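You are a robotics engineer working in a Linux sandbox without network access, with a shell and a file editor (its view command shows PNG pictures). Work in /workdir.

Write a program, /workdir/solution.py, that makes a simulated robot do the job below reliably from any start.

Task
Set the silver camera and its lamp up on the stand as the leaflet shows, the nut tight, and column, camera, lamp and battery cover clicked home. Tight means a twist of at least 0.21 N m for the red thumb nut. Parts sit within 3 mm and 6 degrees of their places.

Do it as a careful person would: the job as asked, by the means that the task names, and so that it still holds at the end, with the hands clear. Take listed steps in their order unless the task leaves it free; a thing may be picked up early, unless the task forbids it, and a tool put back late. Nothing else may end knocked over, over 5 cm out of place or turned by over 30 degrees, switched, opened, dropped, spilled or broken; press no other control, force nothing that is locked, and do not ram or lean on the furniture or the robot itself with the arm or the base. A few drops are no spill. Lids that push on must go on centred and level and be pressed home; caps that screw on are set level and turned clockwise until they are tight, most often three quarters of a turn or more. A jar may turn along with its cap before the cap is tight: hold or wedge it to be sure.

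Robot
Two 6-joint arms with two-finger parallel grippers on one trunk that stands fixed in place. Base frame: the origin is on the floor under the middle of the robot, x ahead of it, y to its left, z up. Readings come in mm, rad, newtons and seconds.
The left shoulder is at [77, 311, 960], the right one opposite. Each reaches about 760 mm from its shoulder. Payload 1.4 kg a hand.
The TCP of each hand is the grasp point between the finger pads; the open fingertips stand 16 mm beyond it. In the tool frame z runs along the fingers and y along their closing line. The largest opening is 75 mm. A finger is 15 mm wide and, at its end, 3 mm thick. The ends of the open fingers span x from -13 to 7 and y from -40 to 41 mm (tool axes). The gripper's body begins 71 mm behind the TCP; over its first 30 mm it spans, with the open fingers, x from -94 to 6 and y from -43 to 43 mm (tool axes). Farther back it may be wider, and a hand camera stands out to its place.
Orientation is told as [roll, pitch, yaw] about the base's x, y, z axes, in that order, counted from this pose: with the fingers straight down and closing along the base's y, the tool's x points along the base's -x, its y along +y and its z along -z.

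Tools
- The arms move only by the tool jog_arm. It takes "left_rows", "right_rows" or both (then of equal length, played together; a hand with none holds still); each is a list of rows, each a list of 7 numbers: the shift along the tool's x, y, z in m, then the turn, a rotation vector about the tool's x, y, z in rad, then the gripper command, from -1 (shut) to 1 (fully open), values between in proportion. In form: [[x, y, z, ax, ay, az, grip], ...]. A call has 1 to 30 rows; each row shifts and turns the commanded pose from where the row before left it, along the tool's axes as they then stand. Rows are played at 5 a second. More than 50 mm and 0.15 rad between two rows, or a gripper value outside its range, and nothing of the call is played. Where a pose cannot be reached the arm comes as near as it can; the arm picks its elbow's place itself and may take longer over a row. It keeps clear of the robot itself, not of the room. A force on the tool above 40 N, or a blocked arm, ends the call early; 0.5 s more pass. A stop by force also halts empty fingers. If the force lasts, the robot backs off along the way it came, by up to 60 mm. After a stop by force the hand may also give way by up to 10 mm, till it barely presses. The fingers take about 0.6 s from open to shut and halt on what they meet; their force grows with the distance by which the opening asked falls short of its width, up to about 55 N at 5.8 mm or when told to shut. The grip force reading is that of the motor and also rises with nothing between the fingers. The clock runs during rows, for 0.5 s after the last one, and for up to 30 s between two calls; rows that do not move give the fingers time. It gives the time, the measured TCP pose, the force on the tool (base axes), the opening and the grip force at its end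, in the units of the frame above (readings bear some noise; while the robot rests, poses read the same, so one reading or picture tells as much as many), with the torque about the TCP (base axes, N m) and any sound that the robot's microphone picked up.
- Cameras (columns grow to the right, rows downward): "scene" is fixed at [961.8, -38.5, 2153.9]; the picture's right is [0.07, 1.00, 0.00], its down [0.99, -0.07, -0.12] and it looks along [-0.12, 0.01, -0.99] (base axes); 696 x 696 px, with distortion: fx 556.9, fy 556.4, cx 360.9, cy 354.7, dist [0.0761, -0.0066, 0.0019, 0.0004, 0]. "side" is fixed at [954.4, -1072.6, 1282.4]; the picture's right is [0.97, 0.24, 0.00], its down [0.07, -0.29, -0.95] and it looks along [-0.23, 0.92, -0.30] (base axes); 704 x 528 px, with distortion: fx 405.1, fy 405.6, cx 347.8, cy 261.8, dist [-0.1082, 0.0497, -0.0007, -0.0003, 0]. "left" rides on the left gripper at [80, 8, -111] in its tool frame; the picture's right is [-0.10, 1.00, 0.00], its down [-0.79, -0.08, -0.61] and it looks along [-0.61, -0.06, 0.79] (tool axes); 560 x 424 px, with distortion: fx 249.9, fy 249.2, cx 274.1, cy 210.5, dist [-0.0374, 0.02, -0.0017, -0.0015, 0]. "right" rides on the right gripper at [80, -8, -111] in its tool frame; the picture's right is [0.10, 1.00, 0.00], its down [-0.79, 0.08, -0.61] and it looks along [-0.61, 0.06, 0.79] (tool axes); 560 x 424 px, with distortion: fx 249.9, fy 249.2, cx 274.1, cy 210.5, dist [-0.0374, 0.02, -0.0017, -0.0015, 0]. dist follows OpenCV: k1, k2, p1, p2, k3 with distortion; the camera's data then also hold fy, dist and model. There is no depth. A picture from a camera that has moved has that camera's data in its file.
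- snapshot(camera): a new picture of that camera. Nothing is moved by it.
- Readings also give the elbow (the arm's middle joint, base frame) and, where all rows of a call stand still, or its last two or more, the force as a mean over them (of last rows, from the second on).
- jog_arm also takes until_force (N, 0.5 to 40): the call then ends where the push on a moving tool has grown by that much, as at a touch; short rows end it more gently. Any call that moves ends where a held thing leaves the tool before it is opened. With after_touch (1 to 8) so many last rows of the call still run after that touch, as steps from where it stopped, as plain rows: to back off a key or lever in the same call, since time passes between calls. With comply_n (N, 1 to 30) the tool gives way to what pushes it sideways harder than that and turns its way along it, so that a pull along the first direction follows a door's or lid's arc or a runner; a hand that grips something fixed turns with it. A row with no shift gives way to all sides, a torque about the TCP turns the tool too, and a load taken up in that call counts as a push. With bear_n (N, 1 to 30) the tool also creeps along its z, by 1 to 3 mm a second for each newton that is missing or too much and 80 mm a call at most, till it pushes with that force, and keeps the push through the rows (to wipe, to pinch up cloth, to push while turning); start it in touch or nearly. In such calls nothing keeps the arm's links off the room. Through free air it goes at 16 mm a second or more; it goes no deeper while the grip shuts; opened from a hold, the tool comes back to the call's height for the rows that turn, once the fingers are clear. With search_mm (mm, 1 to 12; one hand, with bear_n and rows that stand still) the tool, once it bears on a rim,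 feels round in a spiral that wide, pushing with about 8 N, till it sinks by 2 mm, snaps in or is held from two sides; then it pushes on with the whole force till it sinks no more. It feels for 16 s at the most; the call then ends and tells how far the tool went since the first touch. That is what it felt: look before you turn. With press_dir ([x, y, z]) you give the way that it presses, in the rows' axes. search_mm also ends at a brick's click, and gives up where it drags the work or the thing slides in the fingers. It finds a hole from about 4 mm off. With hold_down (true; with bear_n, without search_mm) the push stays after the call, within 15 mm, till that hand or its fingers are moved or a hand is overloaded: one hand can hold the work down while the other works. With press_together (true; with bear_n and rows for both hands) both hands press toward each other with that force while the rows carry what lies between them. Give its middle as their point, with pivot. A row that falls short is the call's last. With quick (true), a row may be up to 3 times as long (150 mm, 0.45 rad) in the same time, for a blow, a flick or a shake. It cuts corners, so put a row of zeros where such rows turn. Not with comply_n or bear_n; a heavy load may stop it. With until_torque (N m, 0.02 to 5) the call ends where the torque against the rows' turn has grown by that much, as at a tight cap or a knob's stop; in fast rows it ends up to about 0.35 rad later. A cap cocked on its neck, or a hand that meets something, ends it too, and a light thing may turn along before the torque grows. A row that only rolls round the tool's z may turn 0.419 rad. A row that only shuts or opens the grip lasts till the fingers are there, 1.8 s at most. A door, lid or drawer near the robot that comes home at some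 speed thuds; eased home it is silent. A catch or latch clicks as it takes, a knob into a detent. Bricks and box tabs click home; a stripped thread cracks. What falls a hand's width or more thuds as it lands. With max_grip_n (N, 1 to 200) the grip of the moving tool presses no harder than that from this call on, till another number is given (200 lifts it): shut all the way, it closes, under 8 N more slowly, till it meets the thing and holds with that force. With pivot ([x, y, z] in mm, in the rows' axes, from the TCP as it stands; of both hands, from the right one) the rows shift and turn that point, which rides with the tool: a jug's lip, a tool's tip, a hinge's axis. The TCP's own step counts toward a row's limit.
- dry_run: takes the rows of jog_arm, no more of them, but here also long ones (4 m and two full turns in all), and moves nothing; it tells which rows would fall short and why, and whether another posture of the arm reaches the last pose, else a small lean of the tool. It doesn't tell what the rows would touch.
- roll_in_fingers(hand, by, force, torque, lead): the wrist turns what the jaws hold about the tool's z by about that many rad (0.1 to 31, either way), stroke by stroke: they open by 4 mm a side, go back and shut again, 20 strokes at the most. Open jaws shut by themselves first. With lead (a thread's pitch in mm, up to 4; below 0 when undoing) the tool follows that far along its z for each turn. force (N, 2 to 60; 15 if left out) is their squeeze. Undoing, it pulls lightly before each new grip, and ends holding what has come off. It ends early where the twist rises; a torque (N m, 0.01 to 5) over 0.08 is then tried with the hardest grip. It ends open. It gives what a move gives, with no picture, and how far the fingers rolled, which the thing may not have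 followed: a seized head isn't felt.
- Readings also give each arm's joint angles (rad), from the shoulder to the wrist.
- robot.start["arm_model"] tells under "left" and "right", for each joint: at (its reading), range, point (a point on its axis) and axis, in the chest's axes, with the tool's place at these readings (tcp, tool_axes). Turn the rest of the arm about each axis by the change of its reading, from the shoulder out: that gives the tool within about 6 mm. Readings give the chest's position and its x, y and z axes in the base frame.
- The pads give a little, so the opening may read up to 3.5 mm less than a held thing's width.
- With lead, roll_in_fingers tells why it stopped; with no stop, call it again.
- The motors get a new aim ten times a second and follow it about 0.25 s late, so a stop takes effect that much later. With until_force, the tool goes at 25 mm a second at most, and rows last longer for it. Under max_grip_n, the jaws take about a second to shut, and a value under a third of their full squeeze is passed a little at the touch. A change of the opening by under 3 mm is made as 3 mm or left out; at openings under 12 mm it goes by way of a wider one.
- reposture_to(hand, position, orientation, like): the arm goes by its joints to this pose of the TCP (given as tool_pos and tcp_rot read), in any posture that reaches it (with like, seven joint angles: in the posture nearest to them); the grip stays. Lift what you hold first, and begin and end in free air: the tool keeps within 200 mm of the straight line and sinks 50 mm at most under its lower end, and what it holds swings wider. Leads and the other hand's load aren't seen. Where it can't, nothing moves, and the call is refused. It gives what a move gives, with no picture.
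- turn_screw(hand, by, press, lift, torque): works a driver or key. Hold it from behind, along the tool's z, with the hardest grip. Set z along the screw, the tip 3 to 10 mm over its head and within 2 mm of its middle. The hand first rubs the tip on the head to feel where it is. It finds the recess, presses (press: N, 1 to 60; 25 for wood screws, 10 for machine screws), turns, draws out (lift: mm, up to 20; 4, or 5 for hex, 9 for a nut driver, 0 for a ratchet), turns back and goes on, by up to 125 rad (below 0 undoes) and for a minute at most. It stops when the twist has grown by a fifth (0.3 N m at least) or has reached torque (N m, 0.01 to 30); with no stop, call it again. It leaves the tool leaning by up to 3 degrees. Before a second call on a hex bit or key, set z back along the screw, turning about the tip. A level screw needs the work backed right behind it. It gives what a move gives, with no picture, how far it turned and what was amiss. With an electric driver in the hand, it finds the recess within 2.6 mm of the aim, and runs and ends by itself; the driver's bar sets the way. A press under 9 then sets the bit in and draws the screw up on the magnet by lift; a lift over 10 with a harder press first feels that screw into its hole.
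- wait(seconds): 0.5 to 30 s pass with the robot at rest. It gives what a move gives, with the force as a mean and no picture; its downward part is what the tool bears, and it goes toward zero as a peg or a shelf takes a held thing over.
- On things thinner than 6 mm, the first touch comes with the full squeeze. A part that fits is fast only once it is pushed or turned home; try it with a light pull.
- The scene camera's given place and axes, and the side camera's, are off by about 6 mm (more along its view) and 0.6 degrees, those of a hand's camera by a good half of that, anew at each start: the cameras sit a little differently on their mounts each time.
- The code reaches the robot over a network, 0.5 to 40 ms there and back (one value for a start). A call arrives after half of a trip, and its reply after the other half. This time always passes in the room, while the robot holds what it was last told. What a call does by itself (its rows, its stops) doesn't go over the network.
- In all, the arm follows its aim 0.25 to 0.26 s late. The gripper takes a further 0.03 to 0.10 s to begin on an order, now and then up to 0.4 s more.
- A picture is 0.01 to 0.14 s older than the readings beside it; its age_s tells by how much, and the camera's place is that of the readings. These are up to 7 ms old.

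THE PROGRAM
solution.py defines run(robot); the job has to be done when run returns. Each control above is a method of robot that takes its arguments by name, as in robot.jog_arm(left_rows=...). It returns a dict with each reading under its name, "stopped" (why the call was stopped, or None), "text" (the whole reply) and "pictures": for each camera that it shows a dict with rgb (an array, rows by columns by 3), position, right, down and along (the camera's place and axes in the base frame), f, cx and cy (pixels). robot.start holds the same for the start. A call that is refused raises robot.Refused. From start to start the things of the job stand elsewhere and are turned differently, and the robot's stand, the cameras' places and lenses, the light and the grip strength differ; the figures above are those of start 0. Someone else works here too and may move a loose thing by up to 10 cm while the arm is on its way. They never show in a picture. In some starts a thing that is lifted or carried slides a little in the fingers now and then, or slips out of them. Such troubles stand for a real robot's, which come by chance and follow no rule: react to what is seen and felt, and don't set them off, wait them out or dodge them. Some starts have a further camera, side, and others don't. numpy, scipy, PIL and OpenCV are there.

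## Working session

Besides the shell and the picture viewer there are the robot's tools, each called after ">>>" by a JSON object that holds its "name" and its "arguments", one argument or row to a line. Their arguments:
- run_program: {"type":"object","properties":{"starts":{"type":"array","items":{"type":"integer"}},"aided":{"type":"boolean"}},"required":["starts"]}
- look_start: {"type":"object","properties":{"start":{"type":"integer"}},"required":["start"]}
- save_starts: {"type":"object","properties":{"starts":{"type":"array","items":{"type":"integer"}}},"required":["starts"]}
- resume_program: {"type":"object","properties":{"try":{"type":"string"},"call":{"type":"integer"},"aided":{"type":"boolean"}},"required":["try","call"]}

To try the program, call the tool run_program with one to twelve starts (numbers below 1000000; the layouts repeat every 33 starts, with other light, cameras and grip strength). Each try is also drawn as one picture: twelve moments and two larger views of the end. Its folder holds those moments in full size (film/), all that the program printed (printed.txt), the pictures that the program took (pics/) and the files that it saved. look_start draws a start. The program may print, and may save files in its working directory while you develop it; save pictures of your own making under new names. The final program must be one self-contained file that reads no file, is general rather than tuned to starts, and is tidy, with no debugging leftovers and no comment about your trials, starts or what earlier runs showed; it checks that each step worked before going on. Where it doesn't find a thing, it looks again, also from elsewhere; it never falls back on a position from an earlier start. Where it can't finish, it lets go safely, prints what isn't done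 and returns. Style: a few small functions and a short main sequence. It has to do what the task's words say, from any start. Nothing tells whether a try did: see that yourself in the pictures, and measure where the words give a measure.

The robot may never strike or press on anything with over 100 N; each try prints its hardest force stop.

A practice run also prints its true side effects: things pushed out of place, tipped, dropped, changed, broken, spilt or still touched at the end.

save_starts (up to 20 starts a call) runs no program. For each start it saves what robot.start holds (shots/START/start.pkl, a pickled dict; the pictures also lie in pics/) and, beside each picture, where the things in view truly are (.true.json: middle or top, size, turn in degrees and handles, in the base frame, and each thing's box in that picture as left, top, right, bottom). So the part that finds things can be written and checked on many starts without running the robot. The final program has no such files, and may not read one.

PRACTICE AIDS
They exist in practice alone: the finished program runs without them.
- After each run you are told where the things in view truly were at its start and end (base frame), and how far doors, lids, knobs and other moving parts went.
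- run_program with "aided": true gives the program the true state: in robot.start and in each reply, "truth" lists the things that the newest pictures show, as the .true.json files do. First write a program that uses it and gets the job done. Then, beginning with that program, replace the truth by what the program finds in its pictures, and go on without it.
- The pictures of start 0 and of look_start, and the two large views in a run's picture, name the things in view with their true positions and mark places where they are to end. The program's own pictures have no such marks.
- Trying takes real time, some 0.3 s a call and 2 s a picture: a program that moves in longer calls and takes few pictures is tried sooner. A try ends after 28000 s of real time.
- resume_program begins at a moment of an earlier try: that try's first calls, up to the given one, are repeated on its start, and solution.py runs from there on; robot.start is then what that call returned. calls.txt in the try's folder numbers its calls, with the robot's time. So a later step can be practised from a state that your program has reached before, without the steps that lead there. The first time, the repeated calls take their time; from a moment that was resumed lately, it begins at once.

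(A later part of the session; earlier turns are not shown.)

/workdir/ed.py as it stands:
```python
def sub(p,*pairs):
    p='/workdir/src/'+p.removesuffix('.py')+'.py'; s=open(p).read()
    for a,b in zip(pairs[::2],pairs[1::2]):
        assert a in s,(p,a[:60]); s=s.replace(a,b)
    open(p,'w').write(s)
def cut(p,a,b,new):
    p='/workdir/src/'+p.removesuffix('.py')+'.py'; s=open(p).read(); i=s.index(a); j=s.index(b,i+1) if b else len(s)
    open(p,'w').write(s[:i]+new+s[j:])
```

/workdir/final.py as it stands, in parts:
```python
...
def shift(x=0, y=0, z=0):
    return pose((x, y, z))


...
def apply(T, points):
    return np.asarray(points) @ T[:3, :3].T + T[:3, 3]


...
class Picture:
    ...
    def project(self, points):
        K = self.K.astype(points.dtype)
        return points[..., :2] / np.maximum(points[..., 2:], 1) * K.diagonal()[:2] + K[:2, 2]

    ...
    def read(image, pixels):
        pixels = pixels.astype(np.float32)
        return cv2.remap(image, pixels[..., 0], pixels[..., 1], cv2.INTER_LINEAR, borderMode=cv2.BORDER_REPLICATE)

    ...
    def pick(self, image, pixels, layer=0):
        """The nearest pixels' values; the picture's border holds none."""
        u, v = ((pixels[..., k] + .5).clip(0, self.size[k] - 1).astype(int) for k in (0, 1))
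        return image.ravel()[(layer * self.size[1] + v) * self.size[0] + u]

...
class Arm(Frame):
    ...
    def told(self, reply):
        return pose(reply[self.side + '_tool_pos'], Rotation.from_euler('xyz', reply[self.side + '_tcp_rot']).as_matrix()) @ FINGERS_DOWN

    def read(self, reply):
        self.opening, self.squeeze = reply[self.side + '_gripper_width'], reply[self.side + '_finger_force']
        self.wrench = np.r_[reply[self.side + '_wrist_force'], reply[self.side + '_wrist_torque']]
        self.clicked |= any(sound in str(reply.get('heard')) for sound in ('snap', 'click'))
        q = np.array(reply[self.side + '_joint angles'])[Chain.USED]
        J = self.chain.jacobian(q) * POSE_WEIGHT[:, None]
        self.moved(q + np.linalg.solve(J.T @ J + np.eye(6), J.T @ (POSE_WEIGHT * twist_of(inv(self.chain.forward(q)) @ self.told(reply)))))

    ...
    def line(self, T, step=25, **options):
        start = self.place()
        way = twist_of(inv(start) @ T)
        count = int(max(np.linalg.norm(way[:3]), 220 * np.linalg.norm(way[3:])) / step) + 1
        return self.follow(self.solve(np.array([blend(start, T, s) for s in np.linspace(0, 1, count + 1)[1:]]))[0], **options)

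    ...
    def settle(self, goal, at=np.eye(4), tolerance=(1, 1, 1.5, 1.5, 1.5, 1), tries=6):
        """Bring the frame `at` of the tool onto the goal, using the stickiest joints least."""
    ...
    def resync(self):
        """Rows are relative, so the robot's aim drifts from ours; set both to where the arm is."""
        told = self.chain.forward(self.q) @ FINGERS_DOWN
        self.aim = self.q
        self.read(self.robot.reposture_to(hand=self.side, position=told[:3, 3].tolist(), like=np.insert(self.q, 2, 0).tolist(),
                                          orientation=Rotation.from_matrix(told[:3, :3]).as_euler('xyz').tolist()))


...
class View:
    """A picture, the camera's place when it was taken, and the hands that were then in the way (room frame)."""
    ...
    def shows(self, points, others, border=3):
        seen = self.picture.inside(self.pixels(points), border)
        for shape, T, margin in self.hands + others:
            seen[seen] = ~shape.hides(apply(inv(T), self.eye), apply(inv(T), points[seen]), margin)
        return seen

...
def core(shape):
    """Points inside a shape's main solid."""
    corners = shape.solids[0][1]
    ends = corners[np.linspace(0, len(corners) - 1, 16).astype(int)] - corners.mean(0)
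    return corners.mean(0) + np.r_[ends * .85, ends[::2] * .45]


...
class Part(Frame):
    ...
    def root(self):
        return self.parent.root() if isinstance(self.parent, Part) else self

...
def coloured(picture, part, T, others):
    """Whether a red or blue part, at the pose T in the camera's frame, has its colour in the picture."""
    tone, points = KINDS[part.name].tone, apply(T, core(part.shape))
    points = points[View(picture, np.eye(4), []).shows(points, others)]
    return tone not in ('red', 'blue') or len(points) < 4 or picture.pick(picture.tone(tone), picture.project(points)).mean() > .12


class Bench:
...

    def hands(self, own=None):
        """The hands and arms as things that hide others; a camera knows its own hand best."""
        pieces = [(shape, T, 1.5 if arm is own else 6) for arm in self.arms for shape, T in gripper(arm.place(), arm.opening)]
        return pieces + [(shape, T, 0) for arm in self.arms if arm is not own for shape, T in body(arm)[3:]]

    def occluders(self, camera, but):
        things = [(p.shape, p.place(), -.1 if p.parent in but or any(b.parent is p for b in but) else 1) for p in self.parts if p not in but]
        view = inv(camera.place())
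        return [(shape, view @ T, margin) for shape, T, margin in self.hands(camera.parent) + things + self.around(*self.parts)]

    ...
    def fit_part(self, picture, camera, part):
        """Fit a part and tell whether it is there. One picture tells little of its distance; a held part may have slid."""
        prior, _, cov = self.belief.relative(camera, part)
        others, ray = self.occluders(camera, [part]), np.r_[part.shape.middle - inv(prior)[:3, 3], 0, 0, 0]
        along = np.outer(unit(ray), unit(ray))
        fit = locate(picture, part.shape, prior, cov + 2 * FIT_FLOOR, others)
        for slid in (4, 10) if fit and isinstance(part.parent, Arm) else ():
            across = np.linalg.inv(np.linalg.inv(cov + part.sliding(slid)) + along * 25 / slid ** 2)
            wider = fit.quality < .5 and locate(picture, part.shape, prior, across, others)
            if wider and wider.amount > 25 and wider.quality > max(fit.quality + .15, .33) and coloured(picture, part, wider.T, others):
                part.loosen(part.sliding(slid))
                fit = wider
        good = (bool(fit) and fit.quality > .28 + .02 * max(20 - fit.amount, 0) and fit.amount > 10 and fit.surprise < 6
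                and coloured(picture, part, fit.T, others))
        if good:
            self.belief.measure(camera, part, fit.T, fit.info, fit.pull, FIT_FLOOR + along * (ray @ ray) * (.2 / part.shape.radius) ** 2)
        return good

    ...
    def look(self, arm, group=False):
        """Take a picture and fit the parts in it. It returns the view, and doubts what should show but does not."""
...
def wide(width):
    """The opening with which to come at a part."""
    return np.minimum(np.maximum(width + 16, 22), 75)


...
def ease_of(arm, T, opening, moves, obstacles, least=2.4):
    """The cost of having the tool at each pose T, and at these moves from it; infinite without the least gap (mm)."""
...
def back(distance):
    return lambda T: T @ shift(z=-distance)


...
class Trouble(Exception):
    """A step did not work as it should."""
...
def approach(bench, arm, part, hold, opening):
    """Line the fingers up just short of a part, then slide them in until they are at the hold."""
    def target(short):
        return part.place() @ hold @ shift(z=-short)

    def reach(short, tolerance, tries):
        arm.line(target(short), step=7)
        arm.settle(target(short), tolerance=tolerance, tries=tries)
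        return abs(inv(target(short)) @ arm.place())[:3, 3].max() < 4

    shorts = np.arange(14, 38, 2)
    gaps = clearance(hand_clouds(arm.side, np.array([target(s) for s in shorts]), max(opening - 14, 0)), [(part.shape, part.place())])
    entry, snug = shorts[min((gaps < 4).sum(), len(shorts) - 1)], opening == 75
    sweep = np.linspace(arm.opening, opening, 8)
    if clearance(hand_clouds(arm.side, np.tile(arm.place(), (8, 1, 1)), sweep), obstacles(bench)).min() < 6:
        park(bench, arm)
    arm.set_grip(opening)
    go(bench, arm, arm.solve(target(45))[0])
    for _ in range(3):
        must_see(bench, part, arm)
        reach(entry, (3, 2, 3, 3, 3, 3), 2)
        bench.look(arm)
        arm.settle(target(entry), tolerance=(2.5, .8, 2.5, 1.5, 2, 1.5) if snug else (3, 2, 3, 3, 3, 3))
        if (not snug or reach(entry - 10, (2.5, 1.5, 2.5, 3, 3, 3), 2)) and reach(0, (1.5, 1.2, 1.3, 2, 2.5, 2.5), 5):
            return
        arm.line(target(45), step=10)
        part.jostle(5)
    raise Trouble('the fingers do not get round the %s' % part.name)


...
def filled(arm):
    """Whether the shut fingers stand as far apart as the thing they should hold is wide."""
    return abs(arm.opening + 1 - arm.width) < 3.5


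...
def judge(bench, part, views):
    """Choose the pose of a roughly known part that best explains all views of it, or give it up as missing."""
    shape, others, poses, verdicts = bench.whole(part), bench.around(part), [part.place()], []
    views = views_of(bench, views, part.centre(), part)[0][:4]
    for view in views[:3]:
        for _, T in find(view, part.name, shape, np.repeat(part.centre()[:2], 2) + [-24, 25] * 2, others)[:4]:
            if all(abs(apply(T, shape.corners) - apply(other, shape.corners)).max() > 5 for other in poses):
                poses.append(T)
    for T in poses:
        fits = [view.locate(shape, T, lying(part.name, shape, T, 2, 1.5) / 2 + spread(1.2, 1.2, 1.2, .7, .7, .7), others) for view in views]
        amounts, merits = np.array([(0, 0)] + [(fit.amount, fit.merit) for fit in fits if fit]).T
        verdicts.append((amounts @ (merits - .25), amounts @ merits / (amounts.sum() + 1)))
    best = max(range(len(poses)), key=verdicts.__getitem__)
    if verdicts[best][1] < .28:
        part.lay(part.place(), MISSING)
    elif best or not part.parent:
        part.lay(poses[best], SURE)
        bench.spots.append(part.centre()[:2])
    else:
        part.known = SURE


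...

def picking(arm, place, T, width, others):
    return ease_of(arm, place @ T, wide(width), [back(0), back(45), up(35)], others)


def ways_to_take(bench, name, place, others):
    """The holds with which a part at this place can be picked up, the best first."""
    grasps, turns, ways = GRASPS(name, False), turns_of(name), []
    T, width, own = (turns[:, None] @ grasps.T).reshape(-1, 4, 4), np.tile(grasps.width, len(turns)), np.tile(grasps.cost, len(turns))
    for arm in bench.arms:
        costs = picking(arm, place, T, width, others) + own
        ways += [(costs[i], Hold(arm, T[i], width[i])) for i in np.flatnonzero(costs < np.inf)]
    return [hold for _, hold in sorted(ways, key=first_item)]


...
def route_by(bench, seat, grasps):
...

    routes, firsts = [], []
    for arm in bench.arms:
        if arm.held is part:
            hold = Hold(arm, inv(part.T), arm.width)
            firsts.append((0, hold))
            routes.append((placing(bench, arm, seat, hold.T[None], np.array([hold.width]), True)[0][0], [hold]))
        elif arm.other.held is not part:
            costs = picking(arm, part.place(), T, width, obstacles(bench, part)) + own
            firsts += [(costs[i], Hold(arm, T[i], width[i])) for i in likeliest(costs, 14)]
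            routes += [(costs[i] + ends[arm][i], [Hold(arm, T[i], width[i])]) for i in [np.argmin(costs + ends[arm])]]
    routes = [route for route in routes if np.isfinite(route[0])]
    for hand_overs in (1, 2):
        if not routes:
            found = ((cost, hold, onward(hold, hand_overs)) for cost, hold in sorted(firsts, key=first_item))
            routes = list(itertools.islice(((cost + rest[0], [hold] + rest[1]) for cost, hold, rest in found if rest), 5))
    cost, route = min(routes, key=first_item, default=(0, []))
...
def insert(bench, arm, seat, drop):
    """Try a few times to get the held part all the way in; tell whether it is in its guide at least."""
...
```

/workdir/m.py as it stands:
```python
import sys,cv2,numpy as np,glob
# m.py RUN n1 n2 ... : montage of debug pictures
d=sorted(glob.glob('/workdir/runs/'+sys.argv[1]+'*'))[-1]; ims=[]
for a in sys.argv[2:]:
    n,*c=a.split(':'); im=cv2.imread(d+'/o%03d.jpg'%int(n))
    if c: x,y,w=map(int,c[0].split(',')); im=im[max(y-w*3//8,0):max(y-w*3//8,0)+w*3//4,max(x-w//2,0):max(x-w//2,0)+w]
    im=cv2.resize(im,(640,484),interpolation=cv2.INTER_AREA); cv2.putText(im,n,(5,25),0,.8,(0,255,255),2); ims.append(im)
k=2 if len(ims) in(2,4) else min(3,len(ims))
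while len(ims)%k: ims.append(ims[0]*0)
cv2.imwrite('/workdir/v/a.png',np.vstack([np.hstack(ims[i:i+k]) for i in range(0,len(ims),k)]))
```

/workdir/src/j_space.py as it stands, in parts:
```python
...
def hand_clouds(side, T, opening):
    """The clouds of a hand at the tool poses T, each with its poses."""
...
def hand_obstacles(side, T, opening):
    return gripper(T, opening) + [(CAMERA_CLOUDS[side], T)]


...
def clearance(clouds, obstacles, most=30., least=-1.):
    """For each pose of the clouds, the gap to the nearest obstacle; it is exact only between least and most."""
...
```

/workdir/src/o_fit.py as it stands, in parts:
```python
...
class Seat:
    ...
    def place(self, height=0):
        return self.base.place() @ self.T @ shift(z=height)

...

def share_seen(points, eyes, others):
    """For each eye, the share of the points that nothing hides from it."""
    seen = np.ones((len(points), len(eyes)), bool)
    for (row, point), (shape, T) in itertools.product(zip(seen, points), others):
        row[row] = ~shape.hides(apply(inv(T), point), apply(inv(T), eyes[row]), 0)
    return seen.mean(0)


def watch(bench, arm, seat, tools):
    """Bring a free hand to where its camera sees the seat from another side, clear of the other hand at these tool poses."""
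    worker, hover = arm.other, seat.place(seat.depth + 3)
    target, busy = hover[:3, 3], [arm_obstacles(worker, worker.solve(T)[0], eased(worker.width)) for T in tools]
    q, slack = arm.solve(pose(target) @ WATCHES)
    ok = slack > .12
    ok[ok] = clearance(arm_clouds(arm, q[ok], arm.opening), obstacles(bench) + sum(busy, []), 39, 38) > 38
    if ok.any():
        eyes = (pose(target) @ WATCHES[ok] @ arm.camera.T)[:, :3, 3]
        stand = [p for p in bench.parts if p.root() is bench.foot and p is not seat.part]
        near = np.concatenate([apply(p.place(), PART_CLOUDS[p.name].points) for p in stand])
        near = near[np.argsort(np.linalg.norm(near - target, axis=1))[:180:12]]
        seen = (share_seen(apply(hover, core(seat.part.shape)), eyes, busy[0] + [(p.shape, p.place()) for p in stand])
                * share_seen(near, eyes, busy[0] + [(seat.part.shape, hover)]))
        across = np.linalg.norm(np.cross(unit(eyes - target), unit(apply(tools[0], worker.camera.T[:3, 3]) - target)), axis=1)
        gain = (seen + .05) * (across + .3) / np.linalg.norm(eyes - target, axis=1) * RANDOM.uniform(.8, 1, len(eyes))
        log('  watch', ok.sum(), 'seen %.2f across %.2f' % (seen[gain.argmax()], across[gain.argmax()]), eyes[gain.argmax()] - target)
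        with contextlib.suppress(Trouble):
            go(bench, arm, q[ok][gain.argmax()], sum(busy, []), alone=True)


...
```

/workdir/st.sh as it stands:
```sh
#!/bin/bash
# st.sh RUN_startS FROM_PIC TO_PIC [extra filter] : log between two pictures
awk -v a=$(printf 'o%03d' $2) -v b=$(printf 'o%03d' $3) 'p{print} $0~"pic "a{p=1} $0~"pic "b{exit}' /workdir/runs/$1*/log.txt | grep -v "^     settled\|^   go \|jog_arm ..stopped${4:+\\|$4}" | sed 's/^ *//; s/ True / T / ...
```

View /workdir/v/a.png

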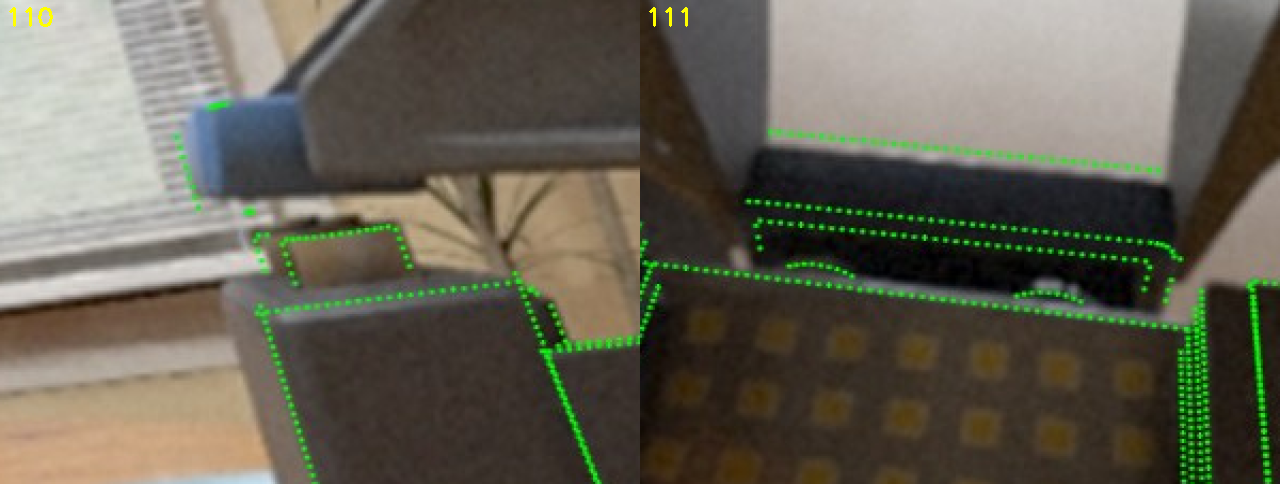

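```bash
cd /workdir && python - <<'E'
from ed import *
sub('i_world','''    """Whether a red or blue part, at the pose T in the camera's frame, has its colour in the picture."""
    tone, points = KINDS[part.name].tone, apply(T, core(part.shape))
    points = points[View(picture, np.eye(4), []).shows(points, others)]
    return tone not in ('red', 'blue') or len(points) < 4 or picture.pick(picture.tone(tone), picture.project(points)).mean() > .12
''','''    """Whether a red or blue part, at the pose T in the camera's frame, has its colour wherever the picture is light enough to tell."""
    tone, points = KINDS[part.name].tone, apply(T, core(part.shape))
    pixels = picture.project(points[View(picture, np.eye(4), []).shows(points, others)])
    pixels = pixels[picture.pick(picture.rgb.max(2), pixels) > 55]
    return tone not in ('red', 'blue') or len(pixels) < 8 or picture.pick(picture.tone(tone), pixels).mean() > .12
''',
'''fit.surprise < 6
                and coloured(picture, part, fit.T, others))''','''fit.surprise < 6
                and (isinstance(part.parent, Arm) or coloured(picture, part, fit.T, others)))''',
'''    def hands(self, own=None):
        """The hands and arms as things that hide others; a camera knows its own hand best."""
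        pieces = [(shape, T, 1.5 if arm is own else 6)''','''    def hands(self, own=None, *holders):
        """The hands and arms as things that hide others. Best known are a camera's own hand and the one that holds the part."""
        pieces = [(shape, T, 1.5 if arm in (own, *holders) else 6)''',
"self.hands(camera.parent) + things","self.hands(camera.parent, *[b.parent for b in but]) + things")
sub('g_arm','''        self.aim = self.q
        self.read(self.robot.reposture_to(hand=self.side, position=told[:3, 3].tolist(), like=np.insert(self.q, 2, 0).tolist(),
                                          orientation=Rotation.from_matrix(told[:3, :3]).as_euler('xyz').tolist()))
''','''        with contextlib.suppress(self.robot.Refused):
            reply = self.robot.reposture_to(hand=self.side, position=told[:3, 3].tolist(), like=np.insert(self.q, 2, 0).tolist(),
                                            orientation=Rotation.from_matrix(told[:3, :3]).as_euler('xyz').tolist())
            self.aim = self.q
            self.read(reply)
''')
E
./st.sh 051_start20 42 53 "fit [bfc]" | head -40; ./st.sh 051_start20 95 104 "fit [lfcnd]\|fit bra" | head -30
```

```text
pic o043 call 206
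seated bracket [True, True] [0.1 -0.3 -0.2 0.7 -0.2 -0.2]
CHECKPOINT 051_20_2 call 206
==== STEP 2 call 206 21:21:41 MB 647
ROUTE nut 0.85 right 30 [0 0 10] [0.2 0.5 -0.9]
group lamp q 0.57 n 759 s 1.4 [-0.2 0.5 1.1 -0.1 0.1 0]
pic o044 call 214
fit nut F q 0.16 n 97 s 0.2 [0 0 0 0 0 0]
DOUBT nut
pic o045 call 216
BLOCKED [-14.0 -6.1 -6.6 2.3 -4.4 -0.4] [1.1 -0.6 9.5]
group lamp q 0.50 n 752 s 0.9 [0.3 0.4 0 0 0 0]
pic o046 call 225
group lamp q 0.50 n 746 s 0.4 [-0.7 1.3 0.9 0.2 0.2 0]
fit nut F q 0.12 n 86 s 0.4 [0.8 1.7 0 0 0 0.1]
DOUBT nut
pic o047 call 226
TROUBLE the nut is not seen where it was call 226
group bracket q 0.62 n 746 s 1.0 [-0.3 0.7 1.5 0 0.1 -0.2]
found nut 0.61 [432.8 40 760]
group bracket q 0.61 n 1239 s 0.8 [0.4 0.5 0 0 -0.1 0.1]
pic o048 call 232
group holder q 0.66 n 626 s 2.1 [-0.1 0 0.7 -0.2 -0.2 -0.1]
fit diffuser T q 0.54 n 44 s 0.6 [0 -0.1 0 0 0 0]
pic o049 call 236
judge nut 2 best 0 85/0.75 [432.8 40 760]
ROUTE nut 0.87 right 30 [0 0 10] [0.3 0.4 -0.9]
group foot q 0.57 n 921 s 1.0 [0 0.5 -0.1 0 0.1 0]
pic o050 call 242
pic o051 call 244
at grip 18 [1.3 -0.6 0.3 -0.1 0.3 0] [-3.5 -4.7 0.9]
gripped nut 28.4 52.3 [-2.4 -3.0 1.2]
fit nut T q 0.76 n 81 s 0.7 [0.4 0.5 1.1 0.3 -0.3 0]
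pic o052 call 249
fit nut T q 0.75 n 81 s 0.2 [-0.1 -0.2 0 -0.3 0.2 0]
pic o053 call 252
pic o096 call 687
seated lamp [True, True] [-0.1 0 0.1 -0.1 0 0]
CHECKPOINT 051_20_5 call 687
==== STEP 5 call 687 21:29:18 MB 647
ROUTE battery 1.45 right 14 [1.9 -2.3 39.0] [0.4 -0.5 -0.8]
group holder q 0.67 n 658 s 1.1 [-0.2 0 0 0 -0.1 0]
pic o097 call 693
group holder q 0.67 n 657 s 0.3 [-0.4 0.2 0 0 -0.1 0]
pic o098 call 694
TROUBLE the battery is not seen where it was call 694
group camera q 0.64 n 713 s 1.2 [-0.2 0.3 0.8 0.1 -0.2 0.1]
found battery 0.43 [497.2 -427.4 760]
group holder q 0.68 n 394 s 1.0 [0.7 0 0.2 0 0 -0.1]
pic o099 call 700
group holder q 0.63 n 387 s 0.4 [-0.4 -0.1 0.1 0 0 0]
pic o100 call 703
group holder q 0.68 n 395 s 1.6 [-0.6 -0.2 -0.9 -0.1 0.1 0]
pic o101 call 707
judge battery 3 best 2 20/0.41 17/0.42 -3/0.22 [483.1 -432.7 760]
ROUTE battery 1.43 right 14 [2.6 -1.5 39.0] [0.5 -0.3 -0.8]
group diffuser q 0.64 n 543 s 0.4 [0 -0.2 -0.1 0 0 0]
pic o102 call 711
fit battery F q 0.45 n 9 s 0.1 [0 0 0 0 0 0]
pic o103 call 713
at grip 22 [0.6 1.1 -0.8 -0.2 0.1 0] [-4.6 1.2 0.8]
gripped battery 12.6 50.5 [-2.6 0.9 1.7]
fit battery T q 0.73 n 49 s 2.1 [5.5 -3.4 2.1 -2.8 -4.7 0]
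fit battery F q 0.01 n 40 s 0 [0 0 0 0 0 0]
pic o104 call 719
```

```bash
cd /workdir && rm -f v/a.png; python m.py 051_start20 97 102 112 113; grep -n "battery" runs/051_start20/log.txt | head -12 | cut -c1-130
```

```text
10:   found battery 0.61 [492.2 -439.9 760.0]
11:   found battery 0.47 [495.8 -430.7 760.0]
42:   judge battery 3 best 0 44/0.74 25/0.46 6/0.29 [492.2 -439.9 760.0]
98:   judge battery 4 best 2 6/0.29 1/0.26 -4/0.23 [485.2 -423.9 760.0]
99:REPORT 20 off [10. -3.] battery(16,1) calls 67 pics 17
141:   fit battery True q 0.51 n 22 s 2.4 [-7.7 2.0 -0.2 -0.0 -0.1 -0.2]
582:   fit battery False q 0.33 n 15 s 0.2 [0.144 -0.079 -0.029 -0.001 -0.004 0.013]
602:   fit battery False q 0.33 n 15 s 0.2 [0.109 -0.065 -0.022 -0.001 -0.007 0.009]
628:   fit battery False q 0.33 n 15 s 0.2 [0.097 -0.059 -0.021 -0.001 -0.007 0.008]
653:   fit battery False q 0.33 n 15 s 0.2 [0.121 -0.066 -0.025 -0.001 -0.008 0.010]
663:ROUTE battery 1.45 right 14 [1.9 -2.3 39.0] [0.4 -0.5 -0.8]
674:TROUBLE the battery is not seen where it was call 694
```

View /workdir/v/a.png

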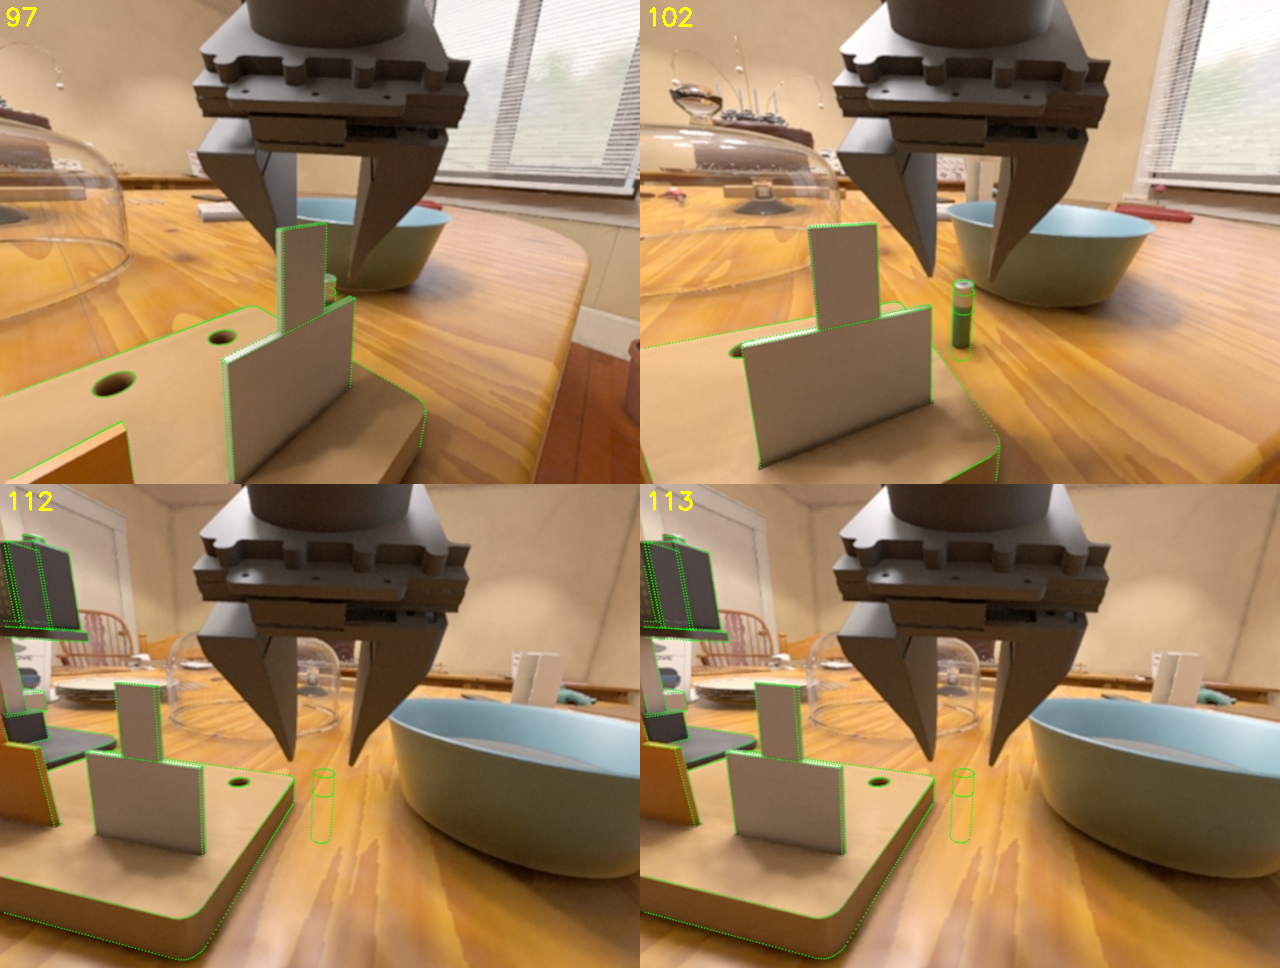

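```bash
cd /workdir && awk '/==== STEP 10/{p=1} p' runs/051_start45/log.txt | grep "ROUTE\|at grip\|gripped\|fit camera\|judge\|TROUBLE\|pic o\|snap" | sed 's/^ *//' | cut -c1-170 | head -40 | paste - - | cut -c1-230; rm -f v/a.png; python m.py 051_start45 189 190
```

```text
ROUTE camera 3.11 left 57.7 [0.0 -4.0 28.8] [0.3 -1.0 0.0] right 57.7 [30.0 2.0 28.8] [0.3 1.0 0.0] left 31.0 [-18.0 0.0 44.0] [0.7 0.0 -0.7]	fit camera True q 0.33 n 294 s 2.7 [-0.8 0.5 2.4 -0.2 0.1 -0.0]
pic o184 call 1093	fit camera False q 0.28 n 290 s 3.6 [-1.1 -0.8 1.6 -0.1 -0.1 -0.1]
pic o185 call 1096	at grip 32 [0.9 2.6 1.7 -1.1 -0.3 0.2] [-2.3 -0.4 -0.4]
gripped camera 57.7 49.6 [-3.6 0.3 -0.3]	pic o186 call 1106
pic o187 call 1110	pic o188 call 1115
fit camera True q 0.46 n 469 s 5.5 [-8.7 2.2 0.5 -0.7 0.9 15.9]	pic o189 call 1116
fit camera True q 0.53 n 540 s 2.8 [-2.0 -0.3 0.2 -0.3 -0.2 -0.3]	pic o190 call 1118
at grip 30 [-0.6 0.2 -0.3 -0.3 -0.3 -0.5] [0.9 -1.1 -0.2]	gripped camera 70.3 50.0 [-0.8 -1.1 -0.5]
TROUBLE the fingers missed the camera call 1124	fit camera True q 0.65 n 395 s 1.9 [-1.8 -1.9 -0.3 0.5 -0.8 0.8]
pic o191 call 1125	ROUTE camera 3.69 left 57.7 [6.6 -8.3 28.8] [-0.0 -1.0 -0.0] right 31.0 [-25.0 0.0 42.0] [1.0 0.0 0.3] left 31.0 [40.0 0.0 45.0] [0.4 0.0 -0.9]
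fit camera True q 0.66 n 395 s 0.3 [-0.057 -0.002 0.064 0.037 0.127 -0.005]	pic o192 call 1128
fit camera True q 0.51 n 171 s 1.5 [-0.1 1.2 0.7 0.2 0.0 -0.0]	pic o193 call 1132
fit camera True q 0.51 n 185 s 0.7 [-0.024 0.051 -0.190 0.150 0.107 -0.064]	pic o194 call 1134
at grip 36 [-0.0 -0.5 0.4 0.1 0.0 0.4] [-0.2 0.9 0.0]	gripped camera 31.8 50.3 [0.1 -0.8 1.2]
fit camera True q 0.54 n 277 s 2.2 [1.1 1.7 0.5 0.3 -2.0 1.0]	pic o195 call 1142
fit camera True q 0.59 n 299 s 3.1 [-1.6 0.1 -0.6 0.4 2.4 -1.2]	pic o196 call 1147
fit camera True q 0.63 n 126 s 1.5 [0.1 0.6 -0.8 -0.0 0.0 0.0]	pic o197 call 1151
fit camera True q 0.68 n 123 s 1.0 [-0.0 0.2 -0.6 0.0 0.1 0.0]	pic o198 call 1154
at grip 26 [1.9 1.6 0.6 -1.1 -2.4 0.4] [-0.3 1.5 0.6]	gripped camera 33.7 49.3 [0.0 -0.1 1.8]
TROUBLE the fingers missed the camera call 1164	fit camera True q 0.59 n 282 s 1.5 [3.4 0.4 1.8 -0.0 -1.4 0.4]
```

View /workdir/v/a.png

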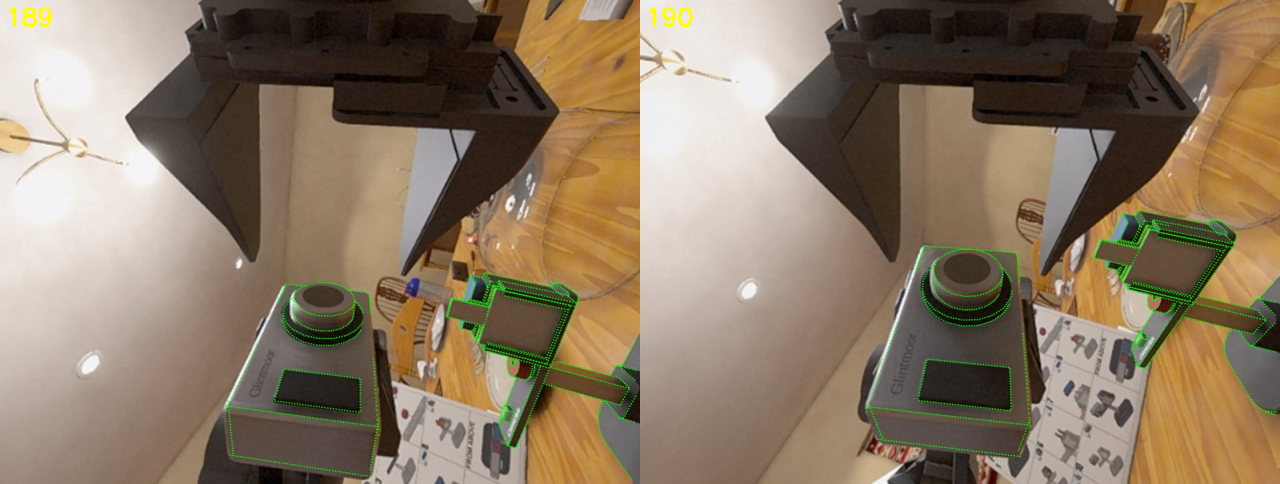

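```bash
cd /workdir && sed -n 1,110p src/j_space.py | grep -n "^def \|^class \|^[A-Z_]* =" ; python - <<'E'
from ed import *
s=open('src/o_fit.py').read(); i=s.index('def share_seen'); j=s.index('def watch'); f=s[i:j]
sub('o_fit',f,'')
sub('n_route','''def picking(arm, place, T, width, others):
    return ease_of(arm, place @ T, wide(width), [back(0), back(45), up(35)], others)
''',f+'''def picking(arm, name, place, T, width, others):
    """For each hold, the cost of picking a part up with it; the hand's camera should see the part on the way."""
    costs = ease_of(arm, place @ T, wide(width), [back(0), back(45), up(35)], others)
    ok = np.isfinite(costs)
    if ok.any():
        eyes = (place @ T[ok] @ shift(z=-45) @ arm.camera.T)[:, :3, 3]
        costs[ok] += 2 * (1 - share_seen(apply(place, core(SHAPES[name])[::3]), eyes, others)) ** 2
    return costs
''',"picking(arm, place, T, width, others) + own","picking(arm, name, place, T, width, others) + own","picking(arm, part.place(), T,","picking(arm, part.name, part.place(), T,")
sub('m_survey',"if verdicts[best][1] < .28:","if verdicts[best][1] < (.36 if part.name in ROUND else .28):")
sub('l_moves',"return abs(arm.opening + 1 - arm.width) < 3.5","return -4.5 < arm.opening - arm.width < 3.5",
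'''        bench.look(arm)
        arm.settle(target(entry), tol''','''        bench.look(arm)
        hand = hand_clouds(arm.side, target(0)[None], opening)
        if part.root().known != SURE or clearance(hand, hand_obstacles(arm.other.side, arm.other.place(), arm.other.opening))[0] < 1:
            arm.line(target(45), step=10)
            raise Trouble('the %s has moved' % part.name)
        arm.settle(target(entry), tol''')
E
python -c "import sol"; grep -n "def hand_obstacles" -A12 src/j_space.py; grep -n "def clearance" -A28 src/j_space.py
```

```text
3:def surface(solids, spacing):
14:class Cloud:
32:def finger_clouds(side):
37:def camera_cloud(mount):
42:def link_clouds(chain):
48:FINGER_CLOUDS = {side: finger_clouds(side) for side in FINGERS}
49:PALM_CLOUD = Cloud(surface(PALM.solids, 14), 5)
50:CAMERA_CLOUDS = {side: camera_cloud(mount) for side, mount in MOUNT.items()}
51:PART_CLOUDS = {name: Cloud(surface(shape.solids, 5), 0) for name, shape in SHAPES.items() if name not in BYSTANDERS}
54:def block(*limits):
60:FURNITURE = [block(100, 2000, -1500, 1500, 0, TABLE - 1.5), block(-200, 135, -400, 400, 850, 925), block(-200, 70, -70, 70, 0, 1600)]
63:def hand_clouds(side, T, opening):
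73:def hand_obstacles(side, T, opening):
77:def arm_clouds(arm, q, opening):
82:def arm_obstacles(arm, q, opening):
87:def body(arm):
91:def carrying(arm, q):
96:def clearance(clouds, obstacles, most=30., least=-1.):
73:def hand_obstacles(side, T, opening):
74-    return gripper(T, opening) + [(CAMERA_CLOUDS[side], T)]
75-
76-
77-def arm_clouds(arm, q, opening):
78-    links = arm.parent.place() @ arm.chain.links(q + arm.angles - arm.q)
79-    return hand_clouds(arm.side, links[:, 5] @ arm.chain.tool, opening) + [(c, links[:, j]) for j, c in arm.links.items() if j > 1]
80-
81-
82-def arm_obstacles(arm, q, opening):
83-    links = arm.parent.place() @ arm.chain.links(q + arm.angles - arm.q)
84-    return hand_obstacles(arm.side, links[5] @ arm.chain.tool, opening) + [(c, links[j]) for j, c in arm.links.items()]
85-
96:def clearance(clouds, obstacles, most=30., least=-1.):
97-    """For each pose of the clouds, the gap to the nearest obstacle; it is exact only between least and most."""
98-    gaps = np.full(len(clouds[0][1]), float(most))
99-    middles = np.concatenate([T[:, :3, :3] @ cloud.middle + T[:, :3, 3] for cloud, T in clouds])
100-    for obstacle, place in obstacles if len(gaps) else ():
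101-        back = inv(place)
102-        for (cloud, T), rough in zip(clouds, obstacle.gap(apply(back, middles)).reshape(len(clouds), -1)):
103-            near = np.flatnonzero((rough - cloud.radius < gaps) & (gaps > least))
104-            for some in np.split(near, range(200, len(near), 200)) if len(near) else ():
105-                M = back @ T[some]
106-                points = cloud.points @ M[:, :3, :3].transpose(0, 2, 1) + M[:, None, :3, 3]
107-                gaps[some] = np.minimum(gaps[some], (obstacle.gap(points.reshape(-1, 3)).reshape(len(some), -1) - cloud.sizes).min(1))
108-    return gaps
109-
110-
111-JOINT_REACH = np.array([500, 500, 420, 250, 200, 110])
112-RANDOM = np.random.default_rng(0)
113-
114-
115-def travel(a, b):
116-    """About how far (mm) the hand goes between two postures."""
117-    return np.linalg.norm((a - b) * JOINT_REACH, axis=-1)
118-
119-
120-def plan_path(arm, goal, obstacles, margin):
121-    """Postures that lead to the goal with a margin to spare: straight if that is free, else by two random trees."""
122-    def room(q):
123-        return clearance(carrying(arm, q), obstacles, margin + 1)
124-
```

>>> {"name": "run_program", "arguments": {
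  "starts": [67,69,70,71,72,73]
}}

```text
start 67: the program ran to its end; ended at 1927 s after 1159 calls; force stops 0; side effects: none; picture: runs/052_start67/film.png
truly, at the start (base frame, mm): photo stand foot middle [527.0, 48.0, 782.0], turned -92.0 degrees; camera bracket middle [385.0, 112.0, 782.0], turned -90.0 degrees; green battery middle [557.0, -115.0, 785.0], turned -173.0 degrees; green battery middle [438.0, -43.0, 785.0], turned 59.0 degrees; amber filter middle [373.0, -135.0, 807.0], turned -84.0 degrees; white diffuser middle [386.0, -224.0, 816.0], turned -84.0 degrees; square column middle [452.0, -111.0, 831.0], turned -84.0 degrees; red thumb nut middle [351.0, 323.0, 768.0], turned -83.0 degrees; silver camera middle [532.0, 220.0, 782.0], turned 7.0 degrees; black photo lamp middle [431.0, 281.0, 795.0], turned -100.0 degrees; blue battery cover middle [348.0, 414.0, 766.0], turned -109.0 degrees; bracket rest middle [385.0, 112.0, 767.0], turned -90.0 degrees; blue washing bowl middle [540.0, -430.0, 801.0], turned 0.0 degrees; camera parts holder middle [414.0, -176.0, 771.0], turned -84.0 degrees
truly, at the end (base frame, mm): photo stand foot middle [527.0, 48.0, 782.0], turned -92.0 degrees; camera bracket middle [527.0, 48.0, 891.0], turned -90.0 degrees; green battery middle [527.0, -27.0, 944.0], turned 157.0 degrees; green battery middle [527.0, 3.0, 944.0], turned 65.0 degrees; amber filter middle [507.0, -12.0, 938.0], turned -90.0 degrees; white diffuser middle [499.0, -13.0, 946.0], turned -90.0 degrees; square column middle [527.0, 48.0, 837.0], turned -92.0 degrees; red thumb nut middle [527.0, 48.0, 900.0], turned -81.0 degrees; silver camera middle [520.0, 116.0, 921.0], turned -90.0 degrees; black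 photo lamp middle [518.0, -12.0, 926.0], turned -90.0 degrees; blue battery cover middle [527.0, -12.0, 968.0], turned -89.0 degrees; camera parts holder middle [413.0, -176.0, 771.0], turned -84.0 degrees; blue washing bowl middle [540.0, -430.0, 801.0], turned 0.0 degrees; bracket rest middle [385.0, 112.0, 767.0], turned -90.0 degrees; photo stand leaflet middle [605.0, 528.0, 893.0], turned -48.0 degrees
Trouble: the left arm was stopped.
Trouble: the bracket has left the fingers.
Trouble: the nut has moved.
Trouble: the nut has moved.
Trouble: the nut has moved.
Trouble: the nut has moved.
Trouble: the nut has moved.
Trouble: the nut has moved.
Trouble: the nut has moved.
Trouble: the lamp has left the fingers.

start 69: the program ran to its end; ended at 1754 s after 1035 calls; force stops 0; side effects: none; picture: runs/052_start69/film.png
truly, at the start (base frame, mm): photo stand foot middle [473.0, -109.0, 782.0], turned -75.0 degrees; camera bracket middle [349.0, -84.0, 782.0], turned -93.0 degrees; green battery middle [287.0, -112.0, 785.0], turned 62.0 degrees; green battery middle [521.0, -266.0, 785.0], turned -113.0 degrees; amber filter middle [348.0, -289.0, 807.0], turned -85.0 degrees; white diffuser middle [358.0, -379.0, 816.0], turned -85.0 degrees; square column middle [428.0, -268.0, 831.0], turned -85.0 degrees; red thumb nut middle [298.0, 138.0, 768.0], turned 57.0 degrees; silver camera middle [520.0, 62.0, 790.0], turned -90.0 degrees; black photo lamp middle [418.0, 98.0, 784.0], turned 52.0 degrees; blue battery cover middle [320.0, 231.0, 766.0], turned -85.0 degrees; camera parts holder middle [387.0, -331.0, 771.0], turned -85.0 degrees; bracket rest middle [349.0, -84.0, 767.0], turned -93.0 degrees; glass cake dome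 middle [720.0, -230.0, 862.0], turned 0.0 degrees; blue washing bowl middle [490.0, -580.0, 801.0], turned 0.0 degrees
truly, at the end (base frame, mm): photo stand foot middle [473.0, -109.0, 782.0], turned -75.0 degrees; camera bracket middle [473.0, -109.0, 891.0], turned -73.0 degrees; green battery middle [486.0, -152.0, 944.0], turned 93.0 degrees; green battery middle [494.0, -181.0, 944.0], turned -175.0 degrees; amber filter middle [471.0, -173.0, 938.0], turned -73.0 degrees; white diffuser middle [463.0, -175.0, 946.0], turned -73.0 degrees; square column middle [473.0, -110.0, 837.0], turned -75.0 degrees; red thumb nut middle [473.0, -110.0, 900.0], turned 19.0 degrees; silver camera middle [446.0, -46.0, 921.0], turned -73.0 degrees; black photo lamp middle [481.0, -169.0, 926.0], turned -73.0 degrees; blue battery cover middle [490.0, -167.0, 968.0], turned -73.0 degrees; camera parts holder middle [388.0, -331.0, 771.0], turned -85.0 degrees; photo stand leaflet middle [558.0, 382.0, 893.0], turned -49.0 degrees; bracket rest middle [349.0, -84.0, 767.0], turned -93.0 degrees; blue washing bowl middle [490.0, -580.0, 801.0], turned 0.0 degrees
Trouble: the nut has moved.
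Trouble: the nut has moved.
Trouble: the nut has moved.
Trouble: the nut has moved.
Trouble: the nut has moved.
Trouble: the nut has moved.

start 70: the program ran to its end; ended at 5928 s after 2549 calls; force stops 0; side effects: none; picture: runs/052_start70/film.png
truly, at the start (base frame, mm): photo stand foot middle [555.0, 42.0, 782.0], turned -93.0 degrees; camera bracket middle [397.0, 122.0, 768.0], turned -87.0 degrees; green battery middle [449.0, -291.0, 785.0], turned 54.0 degrees; green battery middle [462.0, -27.0, 785.0], turned -132.0 degrees; amber filter middle [451.0, -120.0, 807.0], turned -90.0 degrees; white diffuser middle [454.0, -210.0, 816.0], turned -90.0 degrees; square column middle [533.0, -106.0, 831.0], turned -90.0 degrees; red thumb nut middle [425.0, 267.0, 768.0], turned -94.0 degrees; silver camera middle [612.0, 229.0, 782.0], turned 124.0 degrees; black photo lamp middle [514.0, 255.0, 784.0], turned -93.0 degrees; blue battery cover middle [412.0, 404.0, 766.0], turned -94.0 degrees; camera parts holder middle [487.0, -166.0, 771.0], turned -90.0 degrees; bracket rest middle [442.0, 86.0, 767.0], turned -92.0 degrees
truly, at the end (base frame, mm): photo stand foot middle [554.0, 42.0, 782.0], turned -93.0 degrees; camera bracket middle [554.0, 42.0, 891.0], turned -91.0 degrees; green battery middle [554.0, -3.0, 944.0], turned 99.0 degrees; green battery middle [553.0, -33.0, 944.0], turned -42.0 degrees; amber filter middle [533.0, -18.0, 938.0], turned -91.0 degrees; white diffuser middle [526.0, -18.0, 946.0], turned -91.0 degrees; square column middle [554.0, 42.0, 837.0], turned -93.0 degrees; red thumb nut middle [554.0, 42.0, 900.0], turned -89.0 degrees; silver camera middle [652.0, 173.0, 782.0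], turned 120.0 degrees; black photo lamp middle [544.0, -18.0, 926.0], turned -91.0 degrees; blue battery cover middle [553.0, -18.0, 968.0], turned -103.0 degrees; camera parts holder middle [487.0, -166.0, 771.0], turned -90.0 degrees; blue washing bowl middle [590.0, -430.0, 801.0], turned 0.0 degrees; bracket rest middle [442.0, 86.0, 767.0], turned -92.0 degrees
Trouble: the cover is held awkwardly.
Trouble: the camera is not found.
Trouble: the camera is not found.
Trouble: the camera is not found.
Trouble: the camera is not found.
Trouble: the camera is not found.
Trouble: the camera is not found.
Trouble: the camera is not found.
Trouble: the camera is not found.
GAVE UP at step 10

start 71: the program ran to its end; ended at 1918 s after 1188 calls; force stops 0; side effects: none; picture: runs/052_start71/film.png
truly, at the start (base frame, mm): photo stand foot middle [588.0, 41.0, 782.0], turned -96.0 degrees; camera bracket middle [430.0, 60.0, 782.0], turned -89.0 degrees; green battery middle [423.0, -334.0, 785.0], turned -82.0 degrees; green battery middle [397.0, -174.0, 785.0], turned -1.0 degrees; amber filter middle [470.0, -136.0, 807.0], turned -81.0 degrees; white diffuser middle [487.0, -224.0, 816.0], turned -81.0 degrees; square column middle [548.0, -108.0, 831.0], turned -81.0 degrees; red thumb nut middle [420.0, 234.0, 768.0], turned -126.0 degrees; silver camera middle [611.0, 251.0, 782.0], turned -179.0 degrees; black photo lamp middle [506.0, 244.0, 784.0], turned 74.0 degrees; blue battery cover middle [398.0, 368.0, 766.0], turned 117.0 degrees; camera parts holder middle [513.0, -174.0, 771.0], turned -81.0 degrees; bracket rest middle [430.0, 60.0, 767.0], turned -89.0 degrees; photo stand leaflet middle [658.0, 532.0,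 893.0], turned -51.0 degrees
truly, at the end (base frame, mm): photo stand foot middle [588.0, 41.0, 782.0], turned -96.0 degrees; camera bracket middle [588.0, 41.0, 891.0], turned -94.0 degrees; green battery middle [582.0, -33.0, 944.0], turned 30.0 degrees; green battery middle [584.0, -4.0, 944.0], turned -61.0 degrees; amber filter middle [564.0, -17.0, 938.0], turned -95.0 degrees; white diffuser middle [556.0, -16.0, 946.0], turned -94.0 degrees; square column middle [588.0, 41.0, 837.0], turned -96.0 degrees; red thumb nut middle [588.0, 41.0, 900.0], turned -144.0 degrees; silver camera middle [586.0, 109.0, 921.0], turned -94.0 degrees; black photo lamp middle [575.0, -18.0, 926.0], turned -94.0 degrees; blue battery cover middle [584.0, -19.0, 968.0], turned 86.0 degrees; camera parts holder middle [513.0, -175.0, 771.0], turned -81.0 degrees; blue washing bowl middle [590.0, -430.0, 801.0], turned 0.0 degrees; bracket rest middle [430.0, 60.0, 767.0], turned -89.0 degrees
Trouble: the fingers do not get round the nut.
Trouble: the fingers do not get round the nut.

start 72: the program ran to its end; ended at 1541 s after 911 calls; force stops 0; side effects: none; picture: runs/052_start72/film.png
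truly, at the start (base frame, mm): photo stand foot middle [403.0, 43.0, 782.0], turned 77.0 degrees; camera bracket middle [258.0, 47.0, 782.0], turned 85.0 degrees; green battery middle [484.0, -277.0, 785.0], turned -78.0 degrees; green battery middle [429.0, -232.0, 785.0], turned -21.0 degrees; amber filter middle [290.0, -124.0, 807.0], turned -90.0 degrees; white diffuser middle [293.0, -214.0, 816.0], turned -90.0 degrees; square column middle [372.0, -109.0, 831.0], turned -90.0 degrees; red thumb nut middle [332.0, 187.0, 768.0], turned -165.0 degrees; silver camera middle [466.0, 209.0, 782.0], turned 119.0 degrees; black photo lamp middle [347.0, 282.0, 795.0], turned -87.0 degrees; blue battery cover middle [263.0, 260.0, 766.0], turned 146.0 degrees; bracket rest middle [271.0, 56.0, 767.0], turned -93.0 degrees; camera parts holder middle [326.0, -169.0, 771.0], turned -90.0 degrees; blue washing bowl middle [440.0, -430.0, 801.0], turned 0.0 degrees; glass cake dome middle [670.0, -80.0, 862.0], turned 0.0 degrees
truly, at the end (base frame, mm): photo stand foot middle [403.0, 43.0, 782.0], turned 77.0 degrees; camera bracket middle [403.0, 43.0, 891.0], turned -101.0 degrees; green battery middle [388.0, -31.0, 944.0], turned 60.0 degrees; green battery middle [394.0, -1.0, 944.0], turned -64.0 degrees; amber filter middle [371.0, -11.0, 938.0], turned 79.0 degrees; white diffuser middle [364.0, -11.0, 946.0], turned -102.0 degrees; square column middle [403.0, 43.0, 837.0], turned -103.0 degrees; red thumb nut middle [403.0, 43.0, 900.0], turned -115.0 degrees; silver camera middle [409.0, 111.0, 921.0], turned -102.0 degrees; black photo lamp middle [382.0, -14.0, 926.0], turned -101.0 degrees; blue battery cover middle [391.0, -16.0, 968.0], turned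 -102.0 degrees; blue washing bowl middle [440.0, -430.0, 801.0], turned 0.0 degrees; camera parts holder middle [326.0, -169.0, 771.0], turned -90.0 degrees; photo stand leaflet middle [505.0, 528.0, 893.0], turned -48.0 degrees; bracket rest middle [271.0, 56.0, 767.0], turned -93.0 degrees

start 73: the program ran to its end; ended at 277 s after 100 calls; force stops 0; side effects: none; picture: runs/052_start73/film.png
truly, at the start (base frame, mm): photo stand foot middle [516.0, 20.0, 782.0], turned -102.0 degrees; camera bracket middle [362.0, 30.0, 777.0], turned -86.0 degrees; green battery middle [369.0, -352.0, 785.0], turned 103.0 degrees; green battery middle [330.0, -126.0, 785.0], turned 140.0 degrees; amber filter middle [419.0, -169.0, 807.0], turned -86.0 degrees; white diffuser middle [428.0, -258.0, 816.0], turned -86.0 degrees; square column middle [499.0, -148.0, 831.0], turned -86.0 degrees; red thumb nut middle [339.0, 200.0, 768.0], turned -138.0 degrees; silver camera middle [544.0, 203.0, 782.0], turned 0.0 degrees; black photo lamp middle [432.0, 216.0, 795.0], turned -117.0 degrees; blue battery cover middle [352.0, 280.0, 766.0], turned 107.0 degrees; bracket rest middle [398.0, 35.0, 767.0], turned -86.0 degrees; camera parts holder middle [458.0, -211.0, 771.0], turned -86.0 degrees
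truly, at the end (base frame, mm): photo stand foot middle [516.0, 20.0, 782.0], turned -102.0 degrees; camera bracket middle [362.0, 30.0, 777.0], turned -86.0 degrees; green battery middle [369.0, -352.0, 785.0], turned 103.0 degrees; green battery middle [330.0, -126.0, 785.0], turned 140.0 degrees; amber filter middle [419.0, -169.0, 807.0], turned -86.0 degrees; white diffuser middle [428.0, -258.0, 816.0], turned -86.0 degrees; square column middle [516.0, 20.0, 837.0], turned -103.0 degrees; red thumb nut middle [339.0, 200.0, 768.0], turned -138.0 degrees; silver camera middle [544.0, 203.0, 782.0], turned 0.0 degrees; black photo lamp middle [432.0, 216.0, 795.0], turned -117.0 degrees; blue battery cover middle [352.0, 280.0, 766.0], turned 107.0 degrees; camera parts holder middle [458.0, -211.0, 771.0], turned -86.0 degrees; blue washing bowl middle [540.0, -480.0, 801.0], turned 0.0 degrees; photo stand leaflet middle [605.0, 478.0, 893.0], turned -48.0 degrees
Trouble: no way to bring the bracket to its place.
Trouble: no way to bring the bracket to its place.
Trouble: no way to bring the bracket to its place.
Trouble: no way to bring the bracket to its place.
Trouble: no way to bring the bracket to its place.
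Trouble: no way to bring the bracket to its place.
Trouble: no way to bring the bracket to its place.
Trouble: no way to bring the bracket to its place.
GAVE UP at step 1
```

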